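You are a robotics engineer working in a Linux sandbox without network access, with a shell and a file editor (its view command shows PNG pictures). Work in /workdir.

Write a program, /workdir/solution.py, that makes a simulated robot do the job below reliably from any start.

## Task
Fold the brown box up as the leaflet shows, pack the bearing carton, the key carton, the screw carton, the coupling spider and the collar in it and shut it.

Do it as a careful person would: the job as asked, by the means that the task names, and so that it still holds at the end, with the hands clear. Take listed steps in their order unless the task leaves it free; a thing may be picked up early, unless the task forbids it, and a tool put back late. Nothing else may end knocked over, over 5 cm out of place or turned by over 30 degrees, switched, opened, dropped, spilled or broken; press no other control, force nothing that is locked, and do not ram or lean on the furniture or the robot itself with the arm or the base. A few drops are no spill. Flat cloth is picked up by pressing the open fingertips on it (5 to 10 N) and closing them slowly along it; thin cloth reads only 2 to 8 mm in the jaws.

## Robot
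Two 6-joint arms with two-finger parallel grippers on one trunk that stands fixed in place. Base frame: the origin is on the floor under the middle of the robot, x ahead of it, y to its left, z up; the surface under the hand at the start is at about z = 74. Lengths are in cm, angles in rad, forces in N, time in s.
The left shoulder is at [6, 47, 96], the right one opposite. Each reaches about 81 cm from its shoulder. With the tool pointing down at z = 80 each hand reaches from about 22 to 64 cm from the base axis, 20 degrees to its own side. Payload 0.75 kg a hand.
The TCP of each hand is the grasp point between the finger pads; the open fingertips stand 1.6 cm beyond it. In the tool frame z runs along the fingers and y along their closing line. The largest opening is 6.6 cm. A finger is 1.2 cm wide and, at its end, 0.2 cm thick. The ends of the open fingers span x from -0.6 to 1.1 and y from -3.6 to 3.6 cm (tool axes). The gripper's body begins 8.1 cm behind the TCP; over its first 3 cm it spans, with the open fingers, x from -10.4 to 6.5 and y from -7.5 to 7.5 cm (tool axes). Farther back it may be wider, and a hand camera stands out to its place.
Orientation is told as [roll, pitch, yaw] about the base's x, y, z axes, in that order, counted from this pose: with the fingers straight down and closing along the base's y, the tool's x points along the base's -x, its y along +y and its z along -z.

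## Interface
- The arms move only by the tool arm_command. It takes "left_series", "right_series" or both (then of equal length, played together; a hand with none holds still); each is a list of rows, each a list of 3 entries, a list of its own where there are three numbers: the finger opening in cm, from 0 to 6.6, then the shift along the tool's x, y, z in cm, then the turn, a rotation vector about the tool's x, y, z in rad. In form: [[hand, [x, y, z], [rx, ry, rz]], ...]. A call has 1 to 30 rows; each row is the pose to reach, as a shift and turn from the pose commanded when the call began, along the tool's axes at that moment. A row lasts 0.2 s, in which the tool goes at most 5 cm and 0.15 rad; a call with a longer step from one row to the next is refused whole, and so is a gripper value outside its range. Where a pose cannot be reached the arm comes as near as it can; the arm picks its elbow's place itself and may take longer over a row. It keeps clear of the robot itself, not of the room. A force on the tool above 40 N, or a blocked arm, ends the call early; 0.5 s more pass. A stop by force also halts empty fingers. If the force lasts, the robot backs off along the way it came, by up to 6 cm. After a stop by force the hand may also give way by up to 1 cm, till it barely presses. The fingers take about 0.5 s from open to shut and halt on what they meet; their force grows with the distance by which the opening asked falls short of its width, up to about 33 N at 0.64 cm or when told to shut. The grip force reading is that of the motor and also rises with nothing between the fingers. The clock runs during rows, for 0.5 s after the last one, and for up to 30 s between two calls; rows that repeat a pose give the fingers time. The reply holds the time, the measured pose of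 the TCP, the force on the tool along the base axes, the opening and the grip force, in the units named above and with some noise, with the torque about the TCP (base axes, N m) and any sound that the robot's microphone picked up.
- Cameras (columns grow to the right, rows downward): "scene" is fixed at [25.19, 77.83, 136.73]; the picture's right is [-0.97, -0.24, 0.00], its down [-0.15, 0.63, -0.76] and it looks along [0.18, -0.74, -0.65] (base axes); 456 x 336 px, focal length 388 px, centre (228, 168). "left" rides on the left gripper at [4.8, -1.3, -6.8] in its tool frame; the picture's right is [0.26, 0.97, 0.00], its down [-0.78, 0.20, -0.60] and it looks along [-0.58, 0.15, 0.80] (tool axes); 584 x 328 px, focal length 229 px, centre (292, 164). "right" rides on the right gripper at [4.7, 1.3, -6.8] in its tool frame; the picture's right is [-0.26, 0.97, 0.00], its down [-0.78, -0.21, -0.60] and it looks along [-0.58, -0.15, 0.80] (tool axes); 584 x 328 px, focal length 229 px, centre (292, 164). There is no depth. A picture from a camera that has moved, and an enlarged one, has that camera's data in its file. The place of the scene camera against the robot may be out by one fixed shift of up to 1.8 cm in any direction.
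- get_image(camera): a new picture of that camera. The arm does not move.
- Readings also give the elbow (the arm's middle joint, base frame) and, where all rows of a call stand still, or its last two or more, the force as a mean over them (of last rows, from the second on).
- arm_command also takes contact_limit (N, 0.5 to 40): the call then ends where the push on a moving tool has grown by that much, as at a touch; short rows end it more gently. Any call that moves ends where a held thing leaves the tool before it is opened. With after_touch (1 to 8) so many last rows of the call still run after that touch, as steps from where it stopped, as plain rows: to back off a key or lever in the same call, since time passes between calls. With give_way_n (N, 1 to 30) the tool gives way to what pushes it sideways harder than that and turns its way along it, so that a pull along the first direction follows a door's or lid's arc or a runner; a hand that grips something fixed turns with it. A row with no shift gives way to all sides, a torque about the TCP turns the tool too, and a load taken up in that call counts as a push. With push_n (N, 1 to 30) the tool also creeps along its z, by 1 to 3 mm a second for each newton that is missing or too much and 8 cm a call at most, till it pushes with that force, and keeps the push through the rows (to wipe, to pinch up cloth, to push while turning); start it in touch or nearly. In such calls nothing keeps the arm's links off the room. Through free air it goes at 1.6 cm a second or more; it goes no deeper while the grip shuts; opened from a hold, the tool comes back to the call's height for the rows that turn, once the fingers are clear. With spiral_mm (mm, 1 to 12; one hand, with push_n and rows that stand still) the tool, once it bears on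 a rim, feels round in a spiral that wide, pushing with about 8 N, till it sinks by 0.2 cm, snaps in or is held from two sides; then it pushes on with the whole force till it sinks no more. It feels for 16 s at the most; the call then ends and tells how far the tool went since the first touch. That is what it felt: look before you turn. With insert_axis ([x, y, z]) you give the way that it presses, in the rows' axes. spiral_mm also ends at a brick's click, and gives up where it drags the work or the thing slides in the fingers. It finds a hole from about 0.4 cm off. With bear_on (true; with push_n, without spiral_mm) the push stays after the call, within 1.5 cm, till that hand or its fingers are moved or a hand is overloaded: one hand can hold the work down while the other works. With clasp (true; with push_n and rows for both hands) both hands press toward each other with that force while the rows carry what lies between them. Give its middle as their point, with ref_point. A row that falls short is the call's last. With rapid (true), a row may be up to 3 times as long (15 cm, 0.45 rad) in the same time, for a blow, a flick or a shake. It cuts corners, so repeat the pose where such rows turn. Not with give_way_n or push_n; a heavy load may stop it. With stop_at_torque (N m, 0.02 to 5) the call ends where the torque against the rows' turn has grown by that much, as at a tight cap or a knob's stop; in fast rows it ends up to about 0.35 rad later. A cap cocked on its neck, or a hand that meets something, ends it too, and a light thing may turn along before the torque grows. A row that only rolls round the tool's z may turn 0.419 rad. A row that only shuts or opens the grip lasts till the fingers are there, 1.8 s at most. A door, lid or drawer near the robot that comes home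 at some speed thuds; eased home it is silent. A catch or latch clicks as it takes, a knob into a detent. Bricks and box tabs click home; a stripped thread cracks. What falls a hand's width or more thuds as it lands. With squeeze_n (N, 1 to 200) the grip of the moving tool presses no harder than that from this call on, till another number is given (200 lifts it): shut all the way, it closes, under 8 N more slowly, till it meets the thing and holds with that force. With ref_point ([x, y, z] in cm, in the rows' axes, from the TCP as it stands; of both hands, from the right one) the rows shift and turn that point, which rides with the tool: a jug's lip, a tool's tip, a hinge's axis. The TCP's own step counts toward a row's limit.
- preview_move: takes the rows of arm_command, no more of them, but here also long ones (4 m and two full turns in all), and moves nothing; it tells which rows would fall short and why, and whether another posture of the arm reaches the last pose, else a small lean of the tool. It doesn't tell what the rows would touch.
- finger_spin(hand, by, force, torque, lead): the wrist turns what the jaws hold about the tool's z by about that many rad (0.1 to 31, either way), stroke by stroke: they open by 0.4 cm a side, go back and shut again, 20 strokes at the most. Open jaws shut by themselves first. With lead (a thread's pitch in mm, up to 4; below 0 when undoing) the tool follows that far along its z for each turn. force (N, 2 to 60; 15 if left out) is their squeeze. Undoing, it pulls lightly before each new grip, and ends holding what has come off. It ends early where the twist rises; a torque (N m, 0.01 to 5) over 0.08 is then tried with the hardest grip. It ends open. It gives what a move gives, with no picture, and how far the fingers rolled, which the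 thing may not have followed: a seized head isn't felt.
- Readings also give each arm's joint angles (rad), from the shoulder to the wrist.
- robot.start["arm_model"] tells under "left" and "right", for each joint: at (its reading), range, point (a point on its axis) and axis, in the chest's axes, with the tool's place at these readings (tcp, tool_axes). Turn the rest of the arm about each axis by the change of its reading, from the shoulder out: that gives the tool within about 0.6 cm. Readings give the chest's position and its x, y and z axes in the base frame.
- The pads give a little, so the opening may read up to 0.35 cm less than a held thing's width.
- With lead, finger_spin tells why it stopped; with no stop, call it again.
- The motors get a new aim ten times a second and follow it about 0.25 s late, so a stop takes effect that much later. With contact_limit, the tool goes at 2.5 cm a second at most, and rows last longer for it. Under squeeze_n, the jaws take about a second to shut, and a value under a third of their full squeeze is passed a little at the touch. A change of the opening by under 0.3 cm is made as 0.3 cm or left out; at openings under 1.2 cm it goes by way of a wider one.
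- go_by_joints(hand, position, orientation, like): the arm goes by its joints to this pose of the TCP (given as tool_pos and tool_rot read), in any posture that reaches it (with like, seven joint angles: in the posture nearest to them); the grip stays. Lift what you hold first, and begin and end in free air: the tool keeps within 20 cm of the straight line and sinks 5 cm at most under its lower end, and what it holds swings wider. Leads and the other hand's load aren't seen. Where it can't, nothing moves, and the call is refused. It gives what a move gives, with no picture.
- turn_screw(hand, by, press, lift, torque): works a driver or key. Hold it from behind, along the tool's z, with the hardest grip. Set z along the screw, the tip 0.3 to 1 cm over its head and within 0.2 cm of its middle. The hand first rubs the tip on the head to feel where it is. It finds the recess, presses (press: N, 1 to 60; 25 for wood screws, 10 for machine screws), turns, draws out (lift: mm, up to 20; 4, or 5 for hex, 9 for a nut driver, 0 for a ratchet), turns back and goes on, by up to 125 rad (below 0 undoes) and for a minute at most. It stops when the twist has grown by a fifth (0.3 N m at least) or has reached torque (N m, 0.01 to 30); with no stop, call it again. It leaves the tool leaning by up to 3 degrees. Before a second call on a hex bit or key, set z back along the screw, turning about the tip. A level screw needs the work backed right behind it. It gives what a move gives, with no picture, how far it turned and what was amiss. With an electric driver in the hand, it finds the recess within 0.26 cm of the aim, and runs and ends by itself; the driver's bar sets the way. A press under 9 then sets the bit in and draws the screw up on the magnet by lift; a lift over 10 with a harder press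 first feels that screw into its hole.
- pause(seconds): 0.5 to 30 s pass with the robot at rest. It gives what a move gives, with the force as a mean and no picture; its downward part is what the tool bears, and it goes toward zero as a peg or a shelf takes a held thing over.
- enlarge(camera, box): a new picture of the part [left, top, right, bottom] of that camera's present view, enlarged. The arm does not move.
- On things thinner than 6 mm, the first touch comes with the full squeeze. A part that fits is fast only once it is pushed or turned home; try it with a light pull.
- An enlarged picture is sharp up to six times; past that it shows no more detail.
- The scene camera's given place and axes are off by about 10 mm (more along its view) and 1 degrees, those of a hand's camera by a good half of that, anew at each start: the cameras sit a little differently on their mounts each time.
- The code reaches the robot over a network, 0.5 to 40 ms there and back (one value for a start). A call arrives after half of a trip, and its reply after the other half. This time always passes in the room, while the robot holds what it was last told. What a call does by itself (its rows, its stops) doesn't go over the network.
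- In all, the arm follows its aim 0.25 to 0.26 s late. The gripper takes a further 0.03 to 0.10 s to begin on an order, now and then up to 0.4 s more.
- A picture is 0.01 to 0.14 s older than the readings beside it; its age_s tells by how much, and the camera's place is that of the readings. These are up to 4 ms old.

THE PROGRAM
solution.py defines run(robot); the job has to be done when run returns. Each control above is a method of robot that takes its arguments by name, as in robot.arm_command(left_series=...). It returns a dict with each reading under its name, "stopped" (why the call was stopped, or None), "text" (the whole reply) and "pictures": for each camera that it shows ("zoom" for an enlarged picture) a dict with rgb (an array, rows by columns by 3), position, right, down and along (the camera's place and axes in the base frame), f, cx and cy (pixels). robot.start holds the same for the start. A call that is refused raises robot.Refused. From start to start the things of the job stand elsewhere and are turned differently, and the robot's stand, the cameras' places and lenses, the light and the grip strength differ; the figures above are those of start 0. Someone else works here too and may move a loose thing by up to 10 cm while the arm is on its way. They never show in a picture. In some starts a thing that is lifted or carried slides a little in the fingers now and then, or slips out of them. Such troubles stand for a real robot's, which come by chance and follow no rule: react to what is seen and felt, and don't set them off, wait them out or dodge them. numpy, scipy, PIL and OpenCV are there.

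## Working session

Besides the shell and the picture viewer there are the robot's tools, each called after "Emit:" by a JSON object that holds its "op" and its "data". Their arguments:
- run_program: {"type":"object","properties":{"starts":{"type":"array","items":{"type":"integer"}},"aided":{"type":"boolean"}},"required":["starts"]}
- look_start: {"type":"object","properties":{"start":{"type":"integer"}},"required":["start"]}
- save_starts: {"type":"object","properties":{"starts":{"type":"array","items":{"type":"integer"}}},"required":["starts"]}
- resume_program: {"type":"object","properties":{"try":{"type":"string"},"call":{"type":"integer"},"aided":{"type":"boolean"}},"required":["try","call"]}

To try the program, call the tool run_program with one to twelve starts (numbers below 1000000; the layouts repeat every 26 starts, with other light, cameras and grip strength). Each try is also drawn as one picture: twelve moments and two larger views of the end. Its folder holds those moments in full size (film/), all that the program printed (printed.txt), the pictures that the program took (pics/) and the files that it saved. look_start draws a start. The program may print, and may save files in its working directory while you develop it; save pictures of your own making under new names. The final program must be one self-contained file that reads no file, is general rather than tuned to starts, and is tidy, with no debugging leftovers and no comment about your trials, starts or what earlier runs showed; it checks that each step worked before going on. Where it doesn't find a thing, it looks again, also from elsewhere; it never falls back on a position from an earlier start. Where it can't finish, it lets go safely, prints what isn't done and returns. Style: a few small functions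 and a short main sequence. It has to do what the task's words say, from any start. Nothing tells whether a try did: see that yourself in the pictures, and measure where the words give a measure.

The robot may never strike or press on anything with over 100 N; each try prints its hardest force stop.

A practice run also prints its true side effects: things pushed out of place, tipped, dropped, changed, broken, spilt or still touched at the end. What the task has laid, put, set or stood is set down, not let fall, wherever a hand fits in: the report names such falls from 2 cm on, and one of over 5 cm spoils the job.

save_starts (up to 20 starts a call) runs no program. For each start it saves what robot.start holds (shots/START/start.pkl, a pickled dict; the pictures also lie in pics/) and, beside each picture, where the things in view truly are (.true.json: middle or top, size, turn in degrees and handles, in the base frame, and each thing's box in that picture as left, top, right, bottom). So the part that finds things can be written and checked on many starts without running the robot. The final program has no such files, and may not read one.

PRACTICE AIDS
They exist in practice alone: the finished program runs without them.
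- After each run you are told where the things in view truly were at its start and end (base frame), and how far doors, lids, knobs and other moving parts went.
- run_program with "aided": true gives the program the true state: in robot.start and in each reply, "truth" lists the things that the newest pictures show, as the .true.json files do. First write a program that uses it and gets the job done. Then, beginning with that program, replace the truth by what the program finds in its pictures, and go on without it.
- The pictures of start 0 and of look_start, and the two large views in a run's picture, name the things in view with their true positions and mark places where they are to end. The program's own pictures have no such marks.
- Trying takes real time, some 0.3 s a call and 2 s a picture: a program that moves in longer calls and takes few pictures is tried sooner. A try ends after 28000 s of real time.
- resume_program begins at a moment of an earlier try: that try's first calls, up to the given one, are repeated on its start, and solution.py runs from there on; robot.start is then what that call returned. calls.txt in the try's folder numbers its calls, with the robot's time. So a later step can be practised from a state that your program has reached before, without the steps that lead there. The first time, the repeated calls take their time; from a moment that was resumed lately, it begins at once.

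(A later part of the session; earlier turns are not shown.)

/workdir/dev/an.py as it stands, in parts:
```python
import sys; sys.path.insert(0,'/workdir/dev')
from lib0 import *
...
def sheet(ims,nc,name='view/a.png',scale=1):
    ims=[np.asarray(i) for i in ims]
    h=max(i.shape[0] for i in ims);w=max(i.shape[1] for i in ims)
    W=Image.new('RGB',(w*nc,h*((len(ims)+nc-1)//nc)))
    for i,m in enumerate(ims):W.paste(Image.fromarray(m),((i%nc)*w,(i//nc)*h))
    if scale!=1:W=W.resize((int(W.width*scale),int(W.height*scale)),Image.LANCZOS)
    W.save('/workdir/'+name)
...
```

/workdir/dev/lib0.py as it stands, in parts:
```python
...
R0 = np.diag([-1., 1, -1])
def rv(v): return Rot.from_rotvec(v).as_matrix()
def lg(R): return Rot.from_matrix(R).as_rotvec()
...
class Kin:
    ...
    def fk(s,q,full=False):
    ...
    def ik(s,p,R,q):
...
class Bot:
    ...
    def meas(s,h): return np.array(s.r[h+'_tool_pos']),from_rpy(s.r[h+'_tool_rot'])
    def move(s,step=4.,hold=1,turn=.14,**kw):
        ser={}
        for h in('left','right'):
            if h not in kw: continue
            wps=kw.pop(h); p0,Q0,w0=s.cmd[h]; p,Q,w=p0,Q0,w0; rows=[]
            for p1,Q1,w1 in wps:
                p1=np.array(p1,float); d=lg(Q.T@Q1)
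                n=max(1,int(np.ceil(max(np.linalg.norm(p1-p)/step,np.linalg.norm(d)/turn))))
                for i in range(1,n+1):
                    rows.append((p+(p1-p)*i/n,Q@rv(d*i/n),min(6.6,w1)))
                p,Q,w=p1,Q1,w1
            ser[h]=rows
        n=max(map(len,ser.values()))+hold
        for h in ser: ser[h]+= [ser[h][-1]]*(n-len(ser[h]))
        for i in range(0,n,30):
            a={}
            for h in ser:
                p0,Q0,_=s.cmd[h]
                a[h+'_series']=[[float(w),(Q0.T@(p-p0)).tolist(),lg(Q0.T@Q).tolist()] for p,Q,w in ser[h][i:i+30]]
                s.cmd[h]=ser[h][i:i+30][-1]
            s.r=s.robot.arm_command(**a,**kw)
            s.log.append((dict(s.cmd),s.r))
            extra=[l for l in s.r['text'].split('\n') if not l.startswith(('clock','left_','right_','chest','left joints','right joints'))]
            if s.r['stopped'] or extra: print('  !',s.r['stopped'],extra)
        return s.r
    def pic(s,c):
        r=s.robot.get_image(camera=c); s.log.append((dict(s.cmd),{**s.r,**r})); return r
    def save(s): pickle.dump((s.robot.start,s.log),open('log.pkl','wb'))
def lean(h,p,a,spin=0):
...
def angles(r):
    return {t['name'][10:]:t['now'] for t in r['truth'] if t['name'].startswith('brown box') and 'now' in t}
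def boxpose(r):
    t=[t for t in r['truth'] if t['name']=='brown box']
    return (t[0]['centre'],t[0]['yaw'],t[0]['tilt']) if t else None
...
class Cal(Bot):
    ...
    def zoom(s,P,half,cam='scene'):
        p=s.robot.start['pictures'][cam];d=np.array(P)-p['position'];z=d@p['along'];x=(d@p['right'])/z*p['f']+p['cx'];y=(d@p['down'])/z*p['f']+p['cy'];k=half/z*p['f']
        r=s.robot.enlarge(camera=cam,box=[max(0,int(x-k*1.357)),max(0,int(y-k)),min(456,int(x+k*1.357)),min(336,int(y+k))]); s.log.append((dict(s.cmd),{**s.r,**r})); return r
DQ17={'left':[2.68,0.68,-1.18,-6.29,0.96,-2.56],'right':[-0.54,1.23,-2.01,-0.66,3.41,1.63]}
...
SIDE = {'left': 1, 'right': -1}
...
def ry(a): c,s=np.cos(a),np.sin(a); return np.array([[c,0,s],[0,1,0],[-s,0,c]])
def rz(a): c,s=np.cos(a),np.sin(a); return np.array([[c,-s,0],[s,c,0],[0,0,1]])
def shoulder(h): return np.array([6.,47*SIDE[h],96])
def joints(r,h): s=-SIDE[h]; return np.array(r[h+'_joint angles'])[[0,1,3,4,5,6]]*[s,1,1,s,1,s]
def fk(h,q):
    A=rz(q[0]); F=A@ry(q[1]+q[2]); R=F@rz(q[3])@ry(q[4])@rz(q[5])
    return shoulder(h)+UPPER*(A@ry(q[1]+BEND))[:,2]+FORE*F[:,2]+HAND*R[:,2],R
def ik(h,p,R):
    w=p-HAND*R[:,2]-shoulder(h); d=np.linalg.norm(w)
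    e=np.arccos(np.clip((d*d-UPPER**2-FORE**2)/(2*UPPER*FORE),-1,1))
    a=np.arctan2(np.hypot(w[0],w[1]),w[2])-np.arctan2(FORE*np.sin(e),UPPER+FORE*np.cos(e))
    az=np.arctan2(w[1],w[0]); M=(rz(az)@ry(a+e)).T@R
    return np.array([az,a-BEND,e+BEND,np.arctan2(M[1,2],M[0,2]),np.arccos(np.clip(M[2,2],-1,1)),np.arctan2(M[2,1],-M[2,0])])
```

```bash
cd /workdir && cat >> dev/lib0.py <<'E'
TIP=np.array([.35,0,1.6])
BIAS=np.array([0,9,-2,0,3,0])/1000; FRIC=np.array([3,12,8,6,2,7])/1000
class X(Cal):
    """tip poses in the box frame"""
    def setup(s,dq,c,yaw):
        s.dq={h:np.radians(dq[h])*[-SIDE[h],1,1,-SIDE[h],1,-SIDE[h]] for h in dq}
        s.c=np.array([c[0],c[1],74.]); s.B=rz(np.radians(yaw)); s.goal={h:(*s.tip(h),s.r[h+'_width']) for h in dq}
        s.play={h:np.zeros(6) for h in dq}; s.qd={h:joints(s.r,h) for h in dq}
    def tip(s,h):
        p,R=fk(h,joints(s.r,h)+s.dq[h]); return s.B.T@(p+R@TIP-s.c),s.B.T@R
    def go(s,step=3.,turn=.11,hold=1,**kw):
        for h in SIDE:
            if h in kw:
                o=[];p,Q,w=s.goal[h]
                for p1,Q1,w1 in kw[h]:
                    p1=np.array(p1,float); d=lg(Q.T@Q1)
                    n=max(1,int(np.ceil(max(np.linalg.norm(p1-p)/step,np.linalg.norm(d)/turn))))
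                    for i in range(1,n+1):
                        R=s.B@Q@rv(d*i/n); P=s.c+s.B@(p+(p1-p)*i/n)-R@TIP
                        q=ik(h,P,R)
                        if np.linalg.norm(fk(h,q)[0]-P)>.1: print('IK',h,p1,np.linalg.norm(fk(h,q)[0]-P))
                        q=q-s.dq[h]; s.play[h]=np.clip(s.play[h]+(q-s.qd[h])/.004,-1,1); s.qd[h]=q
                        o.append((*fk(h,q-BIAS+FRIC*s.play[h]*.8),w1))
                    p,Q,w=p1,Q1,w1
                s.goal[h]=(p,Q,w); kw[h]=o
        return s.move(step=4.9,turn=.149,hold=hold,**kw)
    def rep(s,tag,cam=None):
        if cam=='zoom': r=s.zoom(s.c+s.B@[0,4,3],17)
        elif cam: r=s.pic(cam)
        else: r=s.r
        print(tag,*[f"{h[0]} {s.tip(h)[0]} e{s.tip(h)[0]-s.goal[h][0]} F{s.r[h+'_ft_force']}" for h in SIDE],boxpose(r),{k:v for k,v in angles(r).items() if abs(v)>.9})
def zdir(az,lean): az,lean=np.radians([az,lean]); return np.array([np.cos(az)*np.sin(lean),np.sin(az)*np.sin(lean),-np.cos(lean)])
def tool(az,lean,spin=0): a=np.radians([az,lean,spin]); return rz(a[0])@ry(-a[1])@R0@rz(a[2])
E
cat > dev/e3.py <<'E'
def run(robot):
    b=X(robot); b.setup(DQ17,[34.8,2.0],2.45); sys.stdout=open('out.txt','w',buffering=1)
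    L=tool(-70,45); 
    # right hand: closed tip at the front edge of the left side
    Rr=tool(40,35)
    b.go(left=[([2,5,5],L,0)],right=[([-14.5,-4,5],Rr,0)])
    b.go(left=[([2,5,-1.5],L,0)],right=[([-14.3,-4,-.3],Rr,0)],step=1)
    b.rep('down','zoom')
    b.go(right=[([-12.3,-4,-.2],Rr,0)],step=.5); b.rep('push','right')
    def arc(a,r): a=np.radians(a); return [-8.15-r*np.cos(a),-4,.15+r*np.sin(a)]
    for a in(15,30,50):
        b.go(right=[(arc(a,4.0),Rr,0)],step=.5); b.rep(a,'right')
    b.rep('','zoom')
    for a in(90,120,150,170):
        b.go(right=[(arc(k,3.8),Rr,0) for k in range(50,a+1,10)],step=1); b.rep(a,'zoom')
        b.go(right=[(arc(k,3.8),Rr,0) for k in range(a,19,-10)],step=1); b.rep('back','zoom')
    b.r=robot.pause(seconds=10); b.rep('10s','zoom')
    b.r=robot.pause(seconds=30); b.rep('40s','zoom')
    b.save()
E
cat dev/lib0.py dev/e3.py > solution.py
cat > dev/show.py <<'E'
import sys; sys.path.insert(0,'/workdir/dev')
from an import *
import glob
d=sorted(glob.glob('/workdir/runs/*'))[-1] if sys.argv[1]=='-' else sorted(glob.glob('/workdir/runs/'+sys.argv[1]+'*'))[-1]
fs=[f for f in sorted(glob.glob(d+'/pics/*.png')) if '/000_' not in f and any(k in f.split('/')[-1] for k in sys.argv[2].split(','))]
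fs=eval('fs['+sys.argv[3]+']') if ':' in sys.argv[3] else [fs[int(i)] for i in sys.argv[3].split(',')]
ims=[]
for f in fs:
    im=np.array(Image.open(f).convert('RGB'));im=((im/255.)**.75*255).astype(np.uint8)
    if im.shape[1]>456 and any('zoom' in g or 'scene' in g for g in fs): im=np.ascontiguousarray(im[:,64:520])
    cv2.putText(im,f.split('/')[-1][:-4],(4,14),0,.5,(255,255,0),1);ims.append(im)
sheet(ims,int(sys.argv[4]) if len(sys.argv)>4 else 4,scale=float(sys.argv[5]) if len(sys.argv)>5 else .75)
E
```

```text
(no output)
```

Emit:
{"op": "run_program", "data": {"starts": [17], "aided": true}}

```text
start 17: the program ran to its end; ended at 75 s after 32 calls; force stops 0; side effects: none; picture: runs/008_start17/film.png
truly, at the start (base frame, cm): brown box middle [34.8, 2.0, 74.1], turned 2.0 degrees; bearing carton middle [59.6, 17.3, 74.9], turned -93.0 degrees; brown box inside top [34.8, 2.2, 74.3], turned 2.0 degrees; key carton middle [54.4, 9.2, 74.9], turned -106.0 degrees; screw carton middle [57.0, -0.6, 75.0], turned 59.0 degrees; coupling spider middle [59.1, -12.1, 74.8], turned 162.0 degrees; collar middle [57.5, -25.2, 74.8], turned -1.0 degrees; brown box inner wall middle [35.5, -14.5, 74.1], turned to 0.0 degrees (shut 90.0, open 0.0); brown box wall top middle [35.4, -11.8, 74.1], turned to -0.0 degrees (shut 90.0, open 0.0); brown box front wall middle [35.2, -9.0, 74.1], turned to -0.0 degrees (shut 90.0, open 0.0); brown box left front ear middle [24.7, -9.7, 74.1], turned to -0.0 degrees (shut 90.0, open 0.0); brown box lid middle [33.8, 23.6, 74.1], turned to 0.0 degrees (shut 90.0, open 0.0); brown box back wall middle [34.3, 13.1, 74.1], turned to -0.0 degrees (shut 90.0, open 0.0); brown box right front ear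 middle [45.8, -8.7, 74.1], turned to -0.0 degrees (shut 90.0, open 0.0); brown box right lid wing middle [43.4, 24.4, 74.1], turned to 0.0 degrees (shut 90.0, open 0.0); brown box right back ear middle [44.8, 13.5, 74.1], turned to 0.0 degrees (shut 90.0, open 0.0)
truly, at the end (base frame, cm): brown box middle [34.8, 2.0, 74.1], turned 2.0 degrees; bearing carton middle [59.6, 17.3, 74.9], turned -93.0 degrees; brown box inside top [34.8, 2.2, 74.3], turned 2.0 degrees; key carton middle [54.4, 9.2, 74.9], turned -106.0 degrees; screw carton middle [57.0, -0.6, 75.0], turned 59.0 degrees; coupling spider middle [59.1, -12.1, 74.8], turned 162.0 degrees; collar middle [57.5, -25.2, 74.8], turned -1.0 degrees; brown box left front ear middle [24.7, -9.7, 74.1], turned to -0.0 degrees (shut 90.0, open 0.0); brown box back wall middle [34.3, 13.1, 74.1], turned to -0.0 degrees (shut 90.0, open 0.0); brown box left side middle [24.2, 1.6, 74.1], turned to 0.0 degrees (shut 90.0, open 0.0); brown box right back ear middle [44.8, 13.5, 74.1], turned to 0.0 degrees (shut 90.0, open 0.0); brown box front wall middle [35.2, -9.0, 74.1], turned to -0.0 degrees (shut 90.0, open 0.0); brown box wall top middle [35.4, -11.8, 74.1], turned to -0.0 degrees (shut 90.0, open 0.0); brown box lid middle [33.8, 23.6, 74.1], turned to 0.0 degrees (shut 90.0, open 0.0); brown box left back ear middle [23.8, 12.6, 74.1], turned to 0.0 degrees (shut 90.0, open 0.0); brown box right side middle [45.3, 2.5, 74.1], turned to 0.0 degrees (shut 90.0, open 0.0)
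truly, parts that move: brown box inner wall turns from 90 (shut) to 0 (open) degrees: 0 at the start, 0 to 0 on the way, 0 at the end; brown box wall top turns from 90 (shut) to 0 (open) degrees: -0 at the start, -0 to -0 on the way, -0 at the end; brown box front wall turns from 90 (shut) to 0 (open) degrees: -0 at the start, -0 to -0 on the way, -0 at the end; brown box left front ear turns from 90 (shut) to 0 (open) degrees: -0 at the start, -0 to -0 on the way, -0 at the end; brown box lid turns from 90 (shut) to 0 (open) degrees: 0 at the start, 0 to 0 on the way, 0 at the end; brown box back wall turns from 90 (shut) to 0 (open) degrees: -0 at the start, -0 to -0 on the way, -0 at the end; brown box right front ear turns from 90 (shut) to 0 (open) degrees: -0 at the start, -0 to -0 on the way, -0 at the end; brown box right lid wing turns from 90 (shut) to 0 (open) degrees: 0 at the start, 0 to 0 on the way, 0 at the end
```

```bash
cd /workdir && cat runs/008*/out.txt; python3 dev/show.py - zoom,right 0:12
```

```text
  ! None ["right hand out of reach, approached as far as the arm can: row 9 (row 9: the arm would meet the robot's body; short by 1.4 cm and 0.052 rad)"]
  ! None ["right hand out of reach, approached as far as the arm can: row 3 (row 3: the arm would meet the robot's body; short by 0.7 cm and 0.0 rad)"]
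down l [2.08 8.84 9.37] e[ 0.08  3.84 10.87] F[0.9, -1.9, 2.4] r [-12.35  -5.8    6.3 ] e[ 1.95 -1.8   6.6 ] F[0.3, -0.8, 2.3] ([34.8, 2.0, 74.1], 2.0, 0) {}
push l [2.09 8.82 9.38] e[ 0.09  3.82 10.88] F[0.2, -0.6, 1.6] r [-10.86  -6.5    5.94] e[ 1.44 -2.5   6.14] F[-1.7, -4.8, 1.3] ([34.8, 2.0, 74.1], 2.0, 0) {}
15 l [2.04 8.88 9.31] e[ 0.04  3.88 10.81] F[-0.4, -0.9, 2.6] r [-10.59  -6.54   7.  ] e[ 1.42 -2.54  5.82] F[0.1, 0.2, -3.5] ([34.8, 2.0, 74.1], 2.0, 0) {}
30 l [2.04 8.88 9.31] e[ 0.04  3.88 10.81] F[0.5, 0.0, 2.5] r [-10.01  -6.33   8.09] e[ 1.61 -2.33  5.94] F[-0.3, 1.3, -3.7] ([34.8, 2.0, 74.1], 2.0, 0) {}
50 l [2.02 8.9  9.22] e[ 0.02  3.9  10.72] F[-0.3, -0.1, 2.4] r [-9.06 -6.2   9.14] e[ 1.66 -2.2   5.93] F[-0.5, -0.4, -4.6] ([34.8, 2.0, 74.1], 2.0, 0) {}
 l [2.02 8.9  9.22] e[ 0.02  3.9  10.72] F[-0.3, -0.1, 2.4] r [-9.06 -6.2   9.14] e[ 1.66 -2.2   5.93] F[-0.5, -0.4, -4.6] ([34.8, 2.0, 74.1], 2.0, 0) {}
90 l [2.02 8.9  9.22] e[ 0.02  3.9  10.72] F[0.5, 0.0, 2.0] r [-6.53 -6.53  9.95] e[ 1.62 -2.53  6.  ] F[-1.7, -3.3, -0.2] ([34.8, 2.0, 74.1], 2.0, 0) {}
back l [2.   8.93 9.19] e[-0.    3.93 10.69] F[-0.1, -0.1, 2.8] r [-10.24  -6.65   7.48] e[ 1.48 -2.65  6.03] F[-0.2, -1.7, 0.8] ([34.8, 2.0, 74.1], 2.0, 0) {}
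120 l [2.   8.93 9.19] e[-0.    3.93 10.69] F[0.3, 0.0, 1.8] r [-4.87 -6.75  9.23] e[ 1.38 -2.75  5.79] F[-2.5, -4.5, 0.9] ([34.8, 2.0, 74.1], 2.0, 0) {}
back l [1.98 8.95 9.09] e[-0.02  3.95 10.59] F[0.0, 0.7, 1.5] r [-10.18  -6.5    7.7 ] e[ 1.54 -2.5   6.25] F[-0.5, -1.0, 2.2] ([34.8, 2.0, 74.1], 2.0, 0) {}
150 l [1.93 9.01 9.03] e[-0.07  4.01 10.53] F[-0.2, 0.2, 1.7] r [-3.72 -6.9   7.77] e[ 1.14 -2.9   5.72] F[-2.5, -4.5, 1.4] ([34.8, 2.0, 74.1], 2.0, 0) {}
back l [1.93 9.01 9.03] e[-0.07  4.01 10.53] F[-0.9, -0.1, 1.4] r [-10.07  -6.48   7.75] e[ 1.65 -2.48  6.3 ] F[1.3, 0.5, 3.7] ([34.8, 2.0, 74.1], 2.0, 0) {}
170 l [1.93 9.01 9.03] e[-0.07  4.01 10.53] F[-0.8, -0.2, 1.2] r [-3.33 -7.02  6.5 ] e[ 1.08 -3.02  5.69] F[-1.5, -3.8, 2.3] ([34.8, 2.0, 74.1], 2.0, 0) {}
back l [1.85 8.96 8.98] e[-0.15  3.96 10.48] F[-1.0, 0.6, 0.7] r [-10.08  -6.62   7.52] e[ 1.64 -2.62  6.07] F[0.3, -2.2, 1.3] ([34.8, 2.0, 74.1], 2.0, 0) {}
10s l [1.88 8.94 9.  ] e[-0.12  3.94 10.5 ] F[0.0, 0.4, 0.5] r [-10.2   -6.71   7.37] e[ 1.52 -2.71  5.92] F[-0.8, -1.3, 0.4] ([34.8, 2.0, 74.1], 2.0, 0) {}
40s l [1.93 9.04 8.87] e[-0.07  4.04 10.37] F[1.5, -0.2, 0.3] r [-10.3   -6.73   7.19] e[ 1.42 -2.73  5.74] F[0.9, -0.6, 1.0] ([34.8, 2.0, 74.1], 2.0, 0) {}
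```

View /workdir/view/a.png

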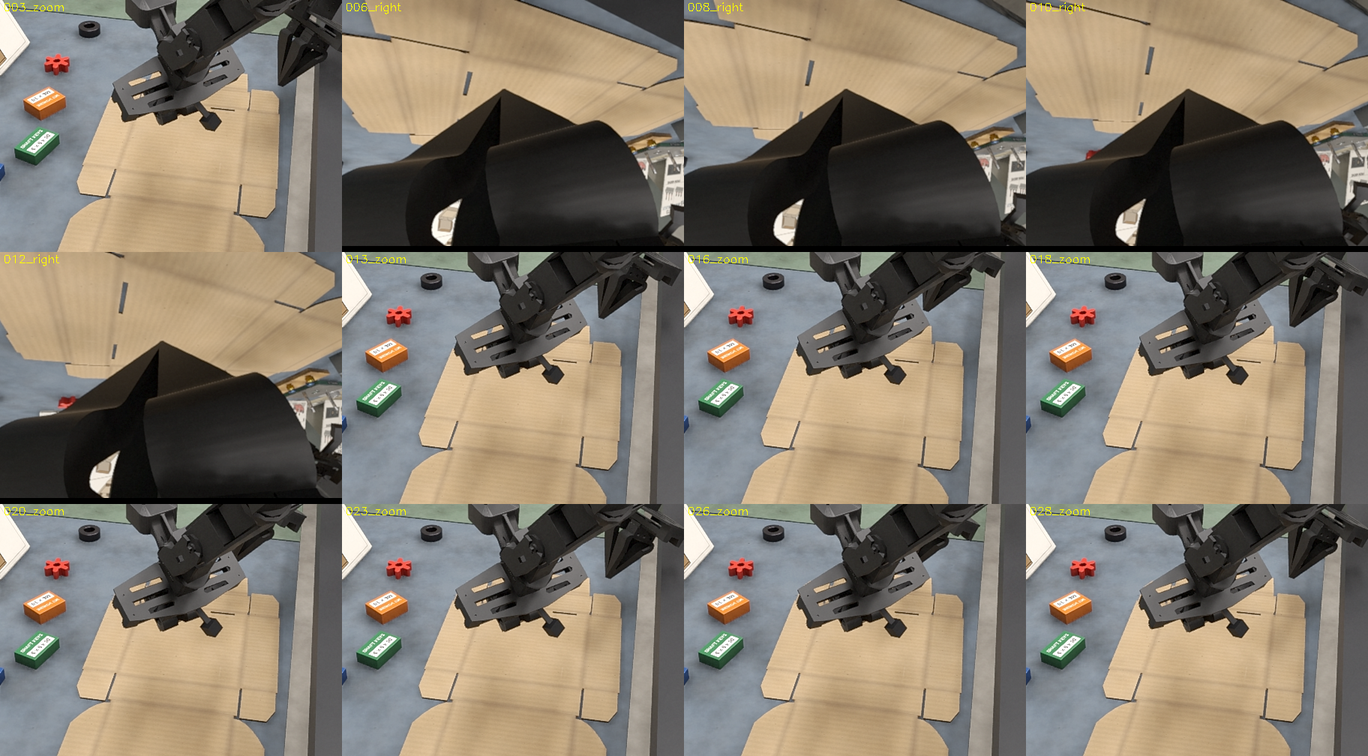

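```bash
cd /workdir && python3 - <<'E'
s=open('dev/lib0.py').read()
s=s.replace("""            if s.r['stopped'] or extra: print('  !',s.r['stopped'],extra)
""","""            if s.r['stopped'] or extra: print('  !',s.r['stopped'],extra)
            if s.r['stopped'] or 'out of reach' in s.r['text']:
                for h in ser: s.cmd[h]=(*s.meas(h),s.cmd[h][2])
                break
""")
open('dev/lib0.py','w').write(s)
E
cat > dev/e3.py <<'E'
def run(robot):
    b=X(robot); b.setup(DQ17,[34.8,2.0],2.45); sys.stdout=open('out.txt','w',buffering=1)
    L=tool(-70,45); 
    Rr=tool(130,35)
    b.go(left=[([-3,7,5],L,0)],right=[([14.5,-4,5],Rr,0)])
    b.go(left=[([-3,7,-1.5],L,0)],right=[([14.3,-4,-.3],Rr,0)],step=1)
    b.rep('down','zoom')
    b.go(right=[([12.3,-4,-.2],Rr,0)],step=.5); b.rep('push','right')
    def arc(a,r): a=np.radians(a); return [8.15+r*np.cos(a),-4,.15+r*np.sin(a)]
    for a in(15,30,50):
        b.go(right=[(arc(a,4.0),Rr,0)],step=.5); b.rep(a,'right')
    b.rep('','zoom')
    for a in(70,90,120,150,170):
        b.go(right=[(arc(k,3.8),Rr,0) for k in range(50,a+1,10)],step=1); b.rep(a,'zoom')
        b.go(right=[(arc(k,3.8),Rr,0) for k in range(a,19,-10)],step=1); b.rep('back','zoom')
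    b.r=robot.pause(seconds=10); b.rep('10s','zoom')
    b.r=robot.pause(seconds=30); b.rep('40s','zoom')
    b.save()
E
cat dev/lib0.py dev/e3.py > solution.py
```

```text
(no output)
```

Emit:
{"op": "run_program", "data": {"starts": [17], "aided": true}}

```text
start 17: the program ran to its end; ended at 65 s after 36 calls; force stops 0; side effects: none; picture: runs/009_start17/film.png
truly, at the start (base frame, cm): brown box middle [34.8, 2.0, 74.1], turned 2.0 degrees; bearing carton middle [59.6, 17.3, 74.9], turned -93.0 degrees; brown box inside top [34.8, 2.2, 74.3], turned 2.0 degrees; key carton middle [54.4, 9.2, 74.9], turned -106.0 degrees; screw carton middle [57.0, -0.6, 75.0], turned 59.0 degrees; coupling spider middle [59.1, -12.1, 74.8], turned 162.0 degrees; collar middle [57.5, -25.2, 74.8], turned -1.0 degrees; brown box inner wall middle [35.5, -14.5, 74.1], turned to 0.0 degrees (shut 90.0, open 0.0); brown box wall top middle [35.4, -11.8, 74.1], turned to -0.0 degrees (shut 90.0, open 0.0); brown box front wall middle [35.2, -9.0, 74.1], turned to -0.0 degrees (shut 90.0, open 0.0); brown box left front ear middle [24.7, -9.7, 74.1], turned to -0.0 degrees (shut 90.0, open 0.0); brown box lid middle [33.8, 23.6, 74.1], turned to 0.0 degrees (shut 90.0, open 0.0); brown box back wall middle [34.3, 13.1, 74.1], turned to -0.0 degrees (shut 90.0, open 0.0); brown box right front ear middle [45.8, -8.7, 74.1], turned to -0.0 degrees (shut 90.0, open 0.0); brown box right lid wing middle [43.4, 24.4, 74.1], turned to 0.0 degrees (shut 90.0, open 0.0); brown box right back ear middle [44.8, 13.5, 74.1], turned to 0.0 degrees (shut 90.0, open 0.0)
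truly, at the end (base frame, cm): brown box middle [29.2, 3.6, 74.2], turned -6.0 degrees; bearing carton middle [59.6, 17.3, 74.9], turned -93.0 degrees; brown box inside top [29.2, 3.8, 74.3], turned -6.0 degrees; key carton middle [54.4, 9.2, 74.9], turned -106.0 degrees; screw carton middle [57.0, -0.6, 75.0], turned 59.0 degrees; coupling spider middle [59.1, -12.1, 74.8], turned 162.0 degrees; collar middle [57.5, -25.2, 74.8], turned -1.0 degrees; brown box right side middle [39.7, 2.4, 74.1], turned to -0.0 degrees (shut 90.0, open 0.0); brown box back wall middle [30.4, 14.6, 74.2], turned to -0.0 degrees (shut 90.0, open 0.0); brown box right front ear middle [38.4, -8.7, 74.2], turned to 1.0 degrees (shut 90.0, open 0.0); brown box right back ear middle [40.9, 13.4, 74.2], turned to 0.7 degrees (shut 90.0, open 0.0); brown box lid middle [31.6, 25.1, 74.2], turned to 0.0 degrees (shut 90.0, open 0.0); brown box left back ear middle [20.0, 15.8, 74.2], turned to 0.2 degrees (shut 90.0, open 0.0); brown box right lid wing middle [41.2, 24.3, 74.2], turned to 0.0 degrees (shut 90.0, open 0.0); brown box left side middle [18.7, 4.8, 74.2], turned to 0.0 degrees (shut 90.0, open 0.0); brown box front wall middle [27.9, -7.4, 74.2], turned to 0.0 degrees (shut 90.0, open 0.0)
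truly, parts that move: brown box inner wall turns from 90 (shut) to 0 (open) degrees: 0 at the start, 0 to 0 on the way, -0 at the end; brown box wall top turns from 90 (shut) to 0 (open) degrees: -0 at the start, -0 to -0 on the way, -0 at the end; brown box front wall turns from 90 (shut) to 0 (open) degrees: -0 at the start, -0 to -0 on the way, 0 at the end; brown box left front ear turns from 90 (shut) to 0 (open) degrees: -0 at the start, -0 to -0 on the way, -0 at the end; brown box lid turns from 90 (shut) to 0 (open) degrees: 0 at the start, 0 to 0 on the way, 0 at the end; brown box back wall turns from 90 (shut) to 0 (open) degrees: -0 at the start, -0 to -0 on the way, -0 at the end; brown box right front ear turns from 90 (shut) to 0 (open) degrees: -0 at the start, -0 to 1.2 on the way, 1 at the end; brown box right lid wing turns from 90 (shut) to 0 (open) degrees: 0 at the start, 0 to 0 on the way, 0 at the end
```

```bash
cd /workdir && cat runs/009*/out.txt; python3 dev/show.py - zoom,right 0:12
```

```text
IK right [14.5 -4.   5. ] 1.169426324382538
IK right [14.5 -4.   5. ] 2.756716737088563
  ! None ["left hand out of reach, approached as far as the arm can: row 11 (row 11: the arm can't take that pose from this posture; short by 0.7 cm and 0.035 rad)"]
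IK right [14.3 -4.  -0.3] 2.7227820835564907
IK right [14.3 -4.  -0.3] 2.70117734746162
IK right [14.3 -4.  -0.3] 2.6919151582741976
IK right [14.3 -4.  -0.3] 2.695000935669049
IK right [14.3 -4.  -0.3] 2.7104328736828975
IK right [14.3 -4.  -0.3] 2.738201945995262
  ! None ["left hand out of reach, approached as far as the arm can: row 1 (row 1: the arm can't take that pose from this posture; short by 2.6 cm and 0.105 rad)"]
down l [-1.78  8.79  8.94] e[ 1.22  1.79 10.44] F[0.5, -1.0, 0.5] r [ 6.57 -8.99 13.31] e[-7.73 -4.99 13.61] F[-5.7, -5.5, 0.7] ([34.8, 2.0, 74.1], 2.0, 0) {}
IK right [12.3 -4.  -0.2] 2.4027909654645345
IK right [12.3 -4.  -0.2] 2.0681445078761747
IK right [12.3 -4.  -0.2] 1.7342748893997726
IK right [12.3 -4.  -0.2] 1.4011946626531713
IK right [12.3 -4.  -0.2] 1.0689166215098633
  ! None ['right hand out of reach, approached as far as the arm can: row 8 (row 8: joint 2 at its end (1 is at the shoulder); short by 1.5 cm and 0.105 rad)']
push l [-1.82  8.8   8.91] e[ 1.18  1.8  10.41] F[0.0, 0.3, -0.1] r [12.33 -4.8   3.84] e[ 0.03 -0.8   4.04] F[-26.6, -17.8, 8.9] ([34.8, 2.0, 74.1], 2.0, 0) {}
IK right [12.01 -4.    1.19] 0.9593483656474718
IK right [12.01 -4.    1.19] 0.853203534913676
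IK right [12.01 -4.    1.19] 0.7504999026502164
  ! None ['right hand out of reach, approached as far as the arm can: row 1 (row 1: joint 2 at its end (1 is at the shoulder); short by 2.2 cm and 0.087 rad)']
15 l [-1.82  8.8   8.91] e[ 1.18  1.8  10.41] F[-0.4, 1.0, 0.0] r [12.43 -4.62  4.11] e[ 0.42 -0.62  2.93] F[-28.1, -21.2, 9.7] ([34.8, 2.0, 74.1], 2.0, 0) {}
IK right [11.61 -4.    2.15] 0.6259256119154449
IK right [11.61 -4.    2.15] 0.503080551464094
IK right [11.61 -4.    2.15] 0.38197517420527305
  ! None ['right hand out of reach, approached as far as the arm can: row 1 (row 1: joint 2 at its end (1 is at the shoulder); short by 1.5 cm and 0.07 rad)']
30 l [-1.82  8.8   8.91] e[ 1.18  1.8  10.41] F[-0.3, 1.4, 0.3] r [12.47 -4.52  4.1 ] e[ 0.85 -0.52  1.95] F[-15.8, -11.5, 9.2] ([34.8, 2.0, 74.1], 2.0, 0) {}
IK right [10.72 -4.    3.21] 0.1263447943841179
  ! None ['right hand out of reach, approached as far as the arm can: row 1 (row 1: joint 2 at its end (1 is at the shoulder); short by 1.2 cm and 0.07 rad)']
50 l [-1.82  8.8   8.91] e[ 1.18  1.8  10.41] F[-1.4, 0.4, 0.4] r [12.29 -4.6   3.73] e[ 1.57 -0.6   0.52] F[-11.5, -8.8, 7.2] ([34.8, 2.0, 74.1], 2.0, 0) {}
 l [-1.82  8.8   8.91] e[ 1.18  1.8  10.41] F[-1.4, 0.4, 0.4] r [12.29 -4.6   3.73] e[ 1.57 -0.6   0.52] F[-11.5, -8.8, 7.2] ([34.8, 2.0, 74.1], 2.0, 0) {}
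  ! None ['right hand out of reach, approached as far as the arm can: row 1 (row 1: joint 2 at its end (1 is at the shoulder); short by 0.9 cm and 0.035 rad)']
70 l [-1.87  8.87  8.85] e[ 1.13  1.87 10.35] F[0.1, 0.3, 0.5] r [11.33 -4.27  3.73] e[ 1.88 -0.27  0.01] F[-14.1, -11.2, 8.7] ([34.8, 2.0, 74.1], 2.0, 0) {}
IK right [11.44 -4.    2.05] 0.24263132250050565
IK right [11.72 -4.    1.45] 0.49669883739184467
  ! None ['right hand out of reach, approached as far as the arm can: row 3 (row 3: joint 2 at its end (1 is at the shoulder); short by 0.7 cm and 0.0 rad)']
back l [-1.87  8.87  8.85] e[ 1.13  1.87 10.35] F[-0.1, 0.3, 0.8] r [ 9.82 -3.65  3.9 ] e[-1.9   0.35  2.45] F[-27.1, -21.3, 9.6] ([34.8, 2.0, 74.1], 2.0, 0) {}
  ! None ['right hand out of reach, approached as far as the arm can: row 1 (row 1: joint 2 at its end (1 is at the shoulder); short by 1.7 cm and 0.017 rad)']
90 l [-1.87  8.88  8.8 ] e[ 1.13  1.88 10.3 ] F[-0.9, 1.2, 0.4] r [ 9.97 -3.54  4.23] e[1.82 0.46 0.28] F[-26.3, -21.0, 11.3] ([34.8, 2.0, 74.1], 2.0, 0) {}
IK right [11.44 -4.    2.05] 0.24263132250050565
IK right [11.72 -4.    1.45] 0.49669883739184467
  ! None ['right hand out of reach, approached as far as the arm can: row 5 (row 5: joint 2 at its end (1 is at the shoulder); short by 0.7 cm and 0.0 rad)']
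back l [-1.87  8.88  8.8 ] e[ 1.13  1.88 10.3 ] F[0.0, 1.2, -0.1] r [10.   -4.4   2.38] e[-1.72 -0.4   0.93] F[-22.8, -16.7, 8.5] ([34.8, 2.0, 74.1], 2.0, 0) {}
  ! None ['right hand out of reach, approached as far as the arm can: row 1 (row 1: joint 2 at its end (1 is at the shoulder); short by 1.8 cm and 0.017 rad)']
120 l [-1.87  8.88  8.8 ] e[ 1.13  1.88 10.3 ] F[-0.3, 1.2, 0.2] r [10.25 -4.22  3.02] e[ 4.   -0.22 -0.42] F[-24.3, -19.4, 9.2] ([34.8, 2.0, 74.1], 2.0, 0) {}
IK right [11.44 -4.    2.05] 0.24263132250050565
IK right [11.72 -4.    1.45] 0.49669883739184467
  ! None ['right hand out of reach, approached as far as the arm can: row 8 (row 8: joint 2 at its end (1 is at the shoulder); short by 0.6 cm and 0.0 rad)']
back l [-1.87  8.88  8.8 ] e[ 1.13  1.88 10.3 ] F[-0.4, 1.4, 0.4] r [10.67 -3.93  4.15] e[-1.05  0.07  2.7 ] F[-16.1, -11.2, 9.6] ([34.6, 2.1, 74.2], 2.0, 0) {}
  ! None ['right hand out of reach, approached as far as the arm can: row 1 (row 1: joint 2 at its end (1 is at the shoulder); short by 1.1 cm and 0.017 rad)']
150 l [-1.87  8.88  8.8 ] e[ 1.13  1.88 10.3 ] F[-0.4, 0.6, 0.0] r [10.65 -3.95  4.06] e[5.79 0.05 2.01] F[-14.0, -11.6, 9.3] ([34.6, 2.1, 74.2], 2.0, 0) {}
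IK right [11.44 -4.    2.05] 0.24263132250050565
IK right [11.72 -4.    1.45] 0.49669883739184467
  ! None ['right hand out of reach, approached as far as the arm can: row 12 (row 12: joint 2 at its end (1 is at the shoulder); short by 0.7 cm and 0.0 rad)']
back l [-1.92  8.94  8.74] e[ 1.08  1.94 10.24] F[0.1, 0.4, 1.3] r [ 9.92 -4.44  2.58] e[-1.8  -0.44  1.13] F[-23.8, -18.6, 9.2] ([32.3, 2.7, 74.1], -2.0, 0) {'right front ear': 1.2}
  ! None ['right hand out of reach, approached as far as the arm can: row 1 (row 1: joint 2 at its end (1 is at the shoulder); short by 1.8 cm and 0.017 rad)']
170 l [-1.92  8.94  8.74] e[ 1.08  1.94 10.24] F[-0.3, 0.5, 0.1] r [10.2  -4.39  2.92] e[ 5.79 -0.39  2.11] F[-25.0, -19.5, 9.0] ([32.3, 2.7, 74.1], -2.0, 0) {'right front ear': 1.2}
IK right [11.44 -4.    2.05] 0.24263132250050565
IK right [11.72 -4.    1.45] 0.49669883739184467
  ! None ['right hand out of reach, approached as far as the arm can: row 14 (row 14: joint 2 at its end (1 is at the shoulder); short by 0.6 cm and 0.0 rad)']
back l [-1.92  8.94  8.74] e[ 1.08  1.94 10.24] F[0.1, 0.5, 0.2] r [10.39 -4.09  3.68] e[-1.33 -0.09  2.23] F[-25.7, -20.0, 8.7] ([29.2, 3.6, 74.2], -6.0, 0) {'right front ear': 1.0}
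10s l [-1.94  8.97  8.65] e[ 1.06  1.97 10.15] F[-1.0, 1.0, -0.8] r [10.57 -4.11  3.83] e[-1.15 -0.11  2.38] F[-22.0, -18.2, 9.2] ([29.2, 3.6, 74.2], -6.0, 0) {'right front ear': 1.0}
40s l [-1.98  9.02  8.53] e[ 1.02  2.02 10.03] F[0.8, 0.4, 0.5] r [10.72 -4.15  3.94] e[-1.   -0.15  2.49] F[-19.9, -15.4, 8.5] ([29.2, 3.6, 74.2], -6.0, 0) {'right front ear': 1.0}
```

View /workdir/view/a.png

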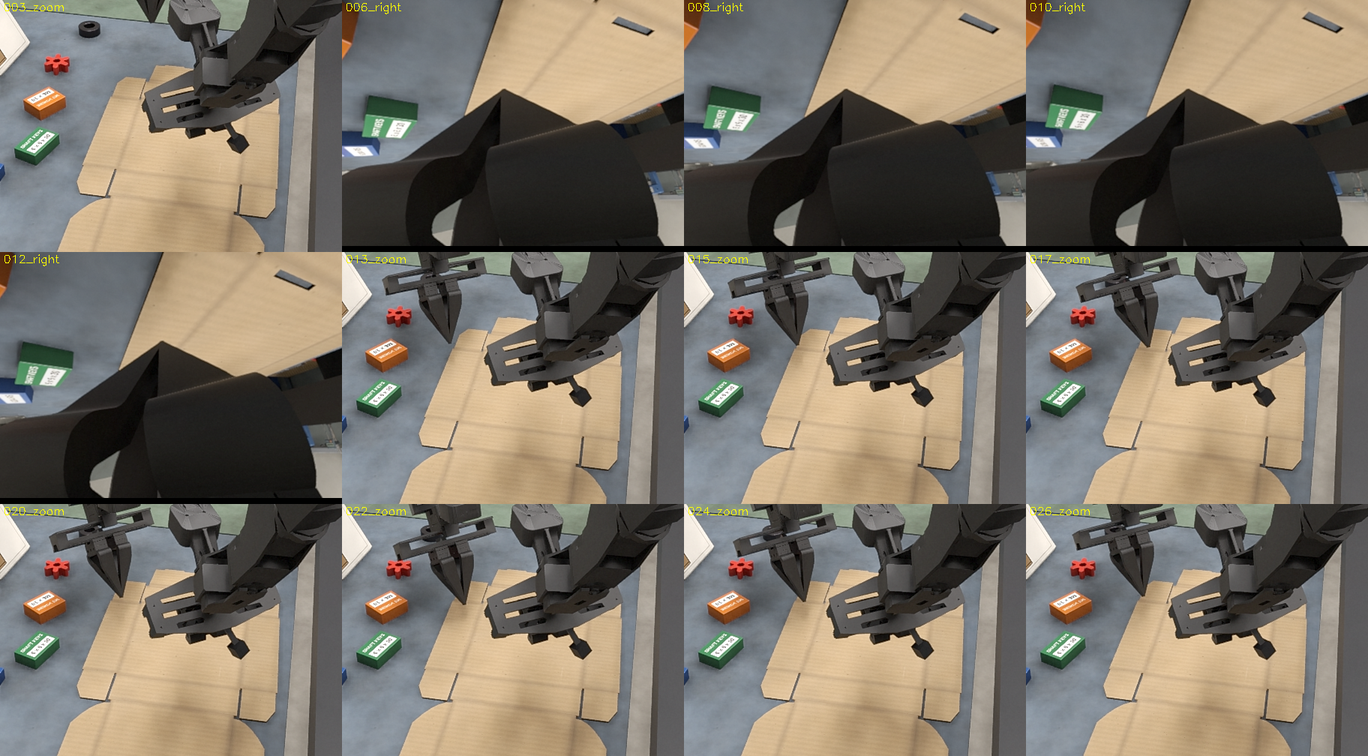

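```bash
cd /workdir
for g in osmesa egl; do MUJOCO_GL=$g timeout 60 python3 -c "
import mujoco
m=mujoco.MjModel.from_xml_string('<mujoco><worldbody><light pos=\"0 0 1\"/><geom size=\".1\"/></worldbody></mujoco>')
d=mujoco.MjData(m);mujoco.mj_forward(m,d);r=mujoco.Renderer(m,100,100);r.update_scene(d);print(r.render().mean())" 2>&1 | tail -1; done
cat > /tmp/a.py <<'E'
import sys; sys.path.insert(0,'/workdir/dev')
from an import *
print('D / lean: q2,q5 deg')
for D in(30,35,40,45,50,55,60,65,70):
    o=[]
    for a in(-30,-15,0,15,30,45,60,75):
        R=tool(0,a);P=np.array([6+D,-47,74.])-R@TIP;q=ik('right',P,R)
        ok=np.linalg.norm(fk('right',q)[0]-P)<.01 and q[1]<1.17
        o.append('%3d,%4d'%tuple(np.degrees(q[[1,4]])) if ok else '    -   ')
    print(D,' | '.join(o))
E
python3 /tmp/a.py
```

```text
AttributeError: 'NoneType' object has no attribute 'glGetError'
AttributeError: 'NoneType' object has no attribute 'eglQueryString'
D / lean: q2,q5 deg
30  37,  67 |  27,  48 |  20,  28 |  16,   5 |  18,  21 |  29,  54 |  49,  90 |     -   
35  43,  74 |  33,  55 |  25,  34 |  21,  11 |  21,  14 |  28,  44 |  42,  76 |  59, 104
40  50,  83 |  40,  62 |  31,  40 |  26,  17 |  25,   7 |  29,  35 |  40,  64 |  54,  91
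45  60,  94 |  47,  70 |  38,  47 |  31,  23 |  29,   1 |  32,  27 |  40,  55 |  52,  80
50     -    |  57,  80 |  45,  55 |  38,  30 |  34,   5 |  36,  20 |  42,  46 |  51,  71
55     -    |     -    |  55,  65 |  45,  38 |  40,  12 |  40,  12 |  45,  38 |  53,  62
60     -    |     -    |     -    |  54,  48 |  47,  20 |  46,   5 |  49,  30 |  56,  53
65     -    |     -    |     -    |     -    |  56,  30 |  52,   3 |  54,  21 |  60,  44
70     -    |     -    |     -    |     -    |     -    |  61,  14 |  61,  11 |  65,  34
```

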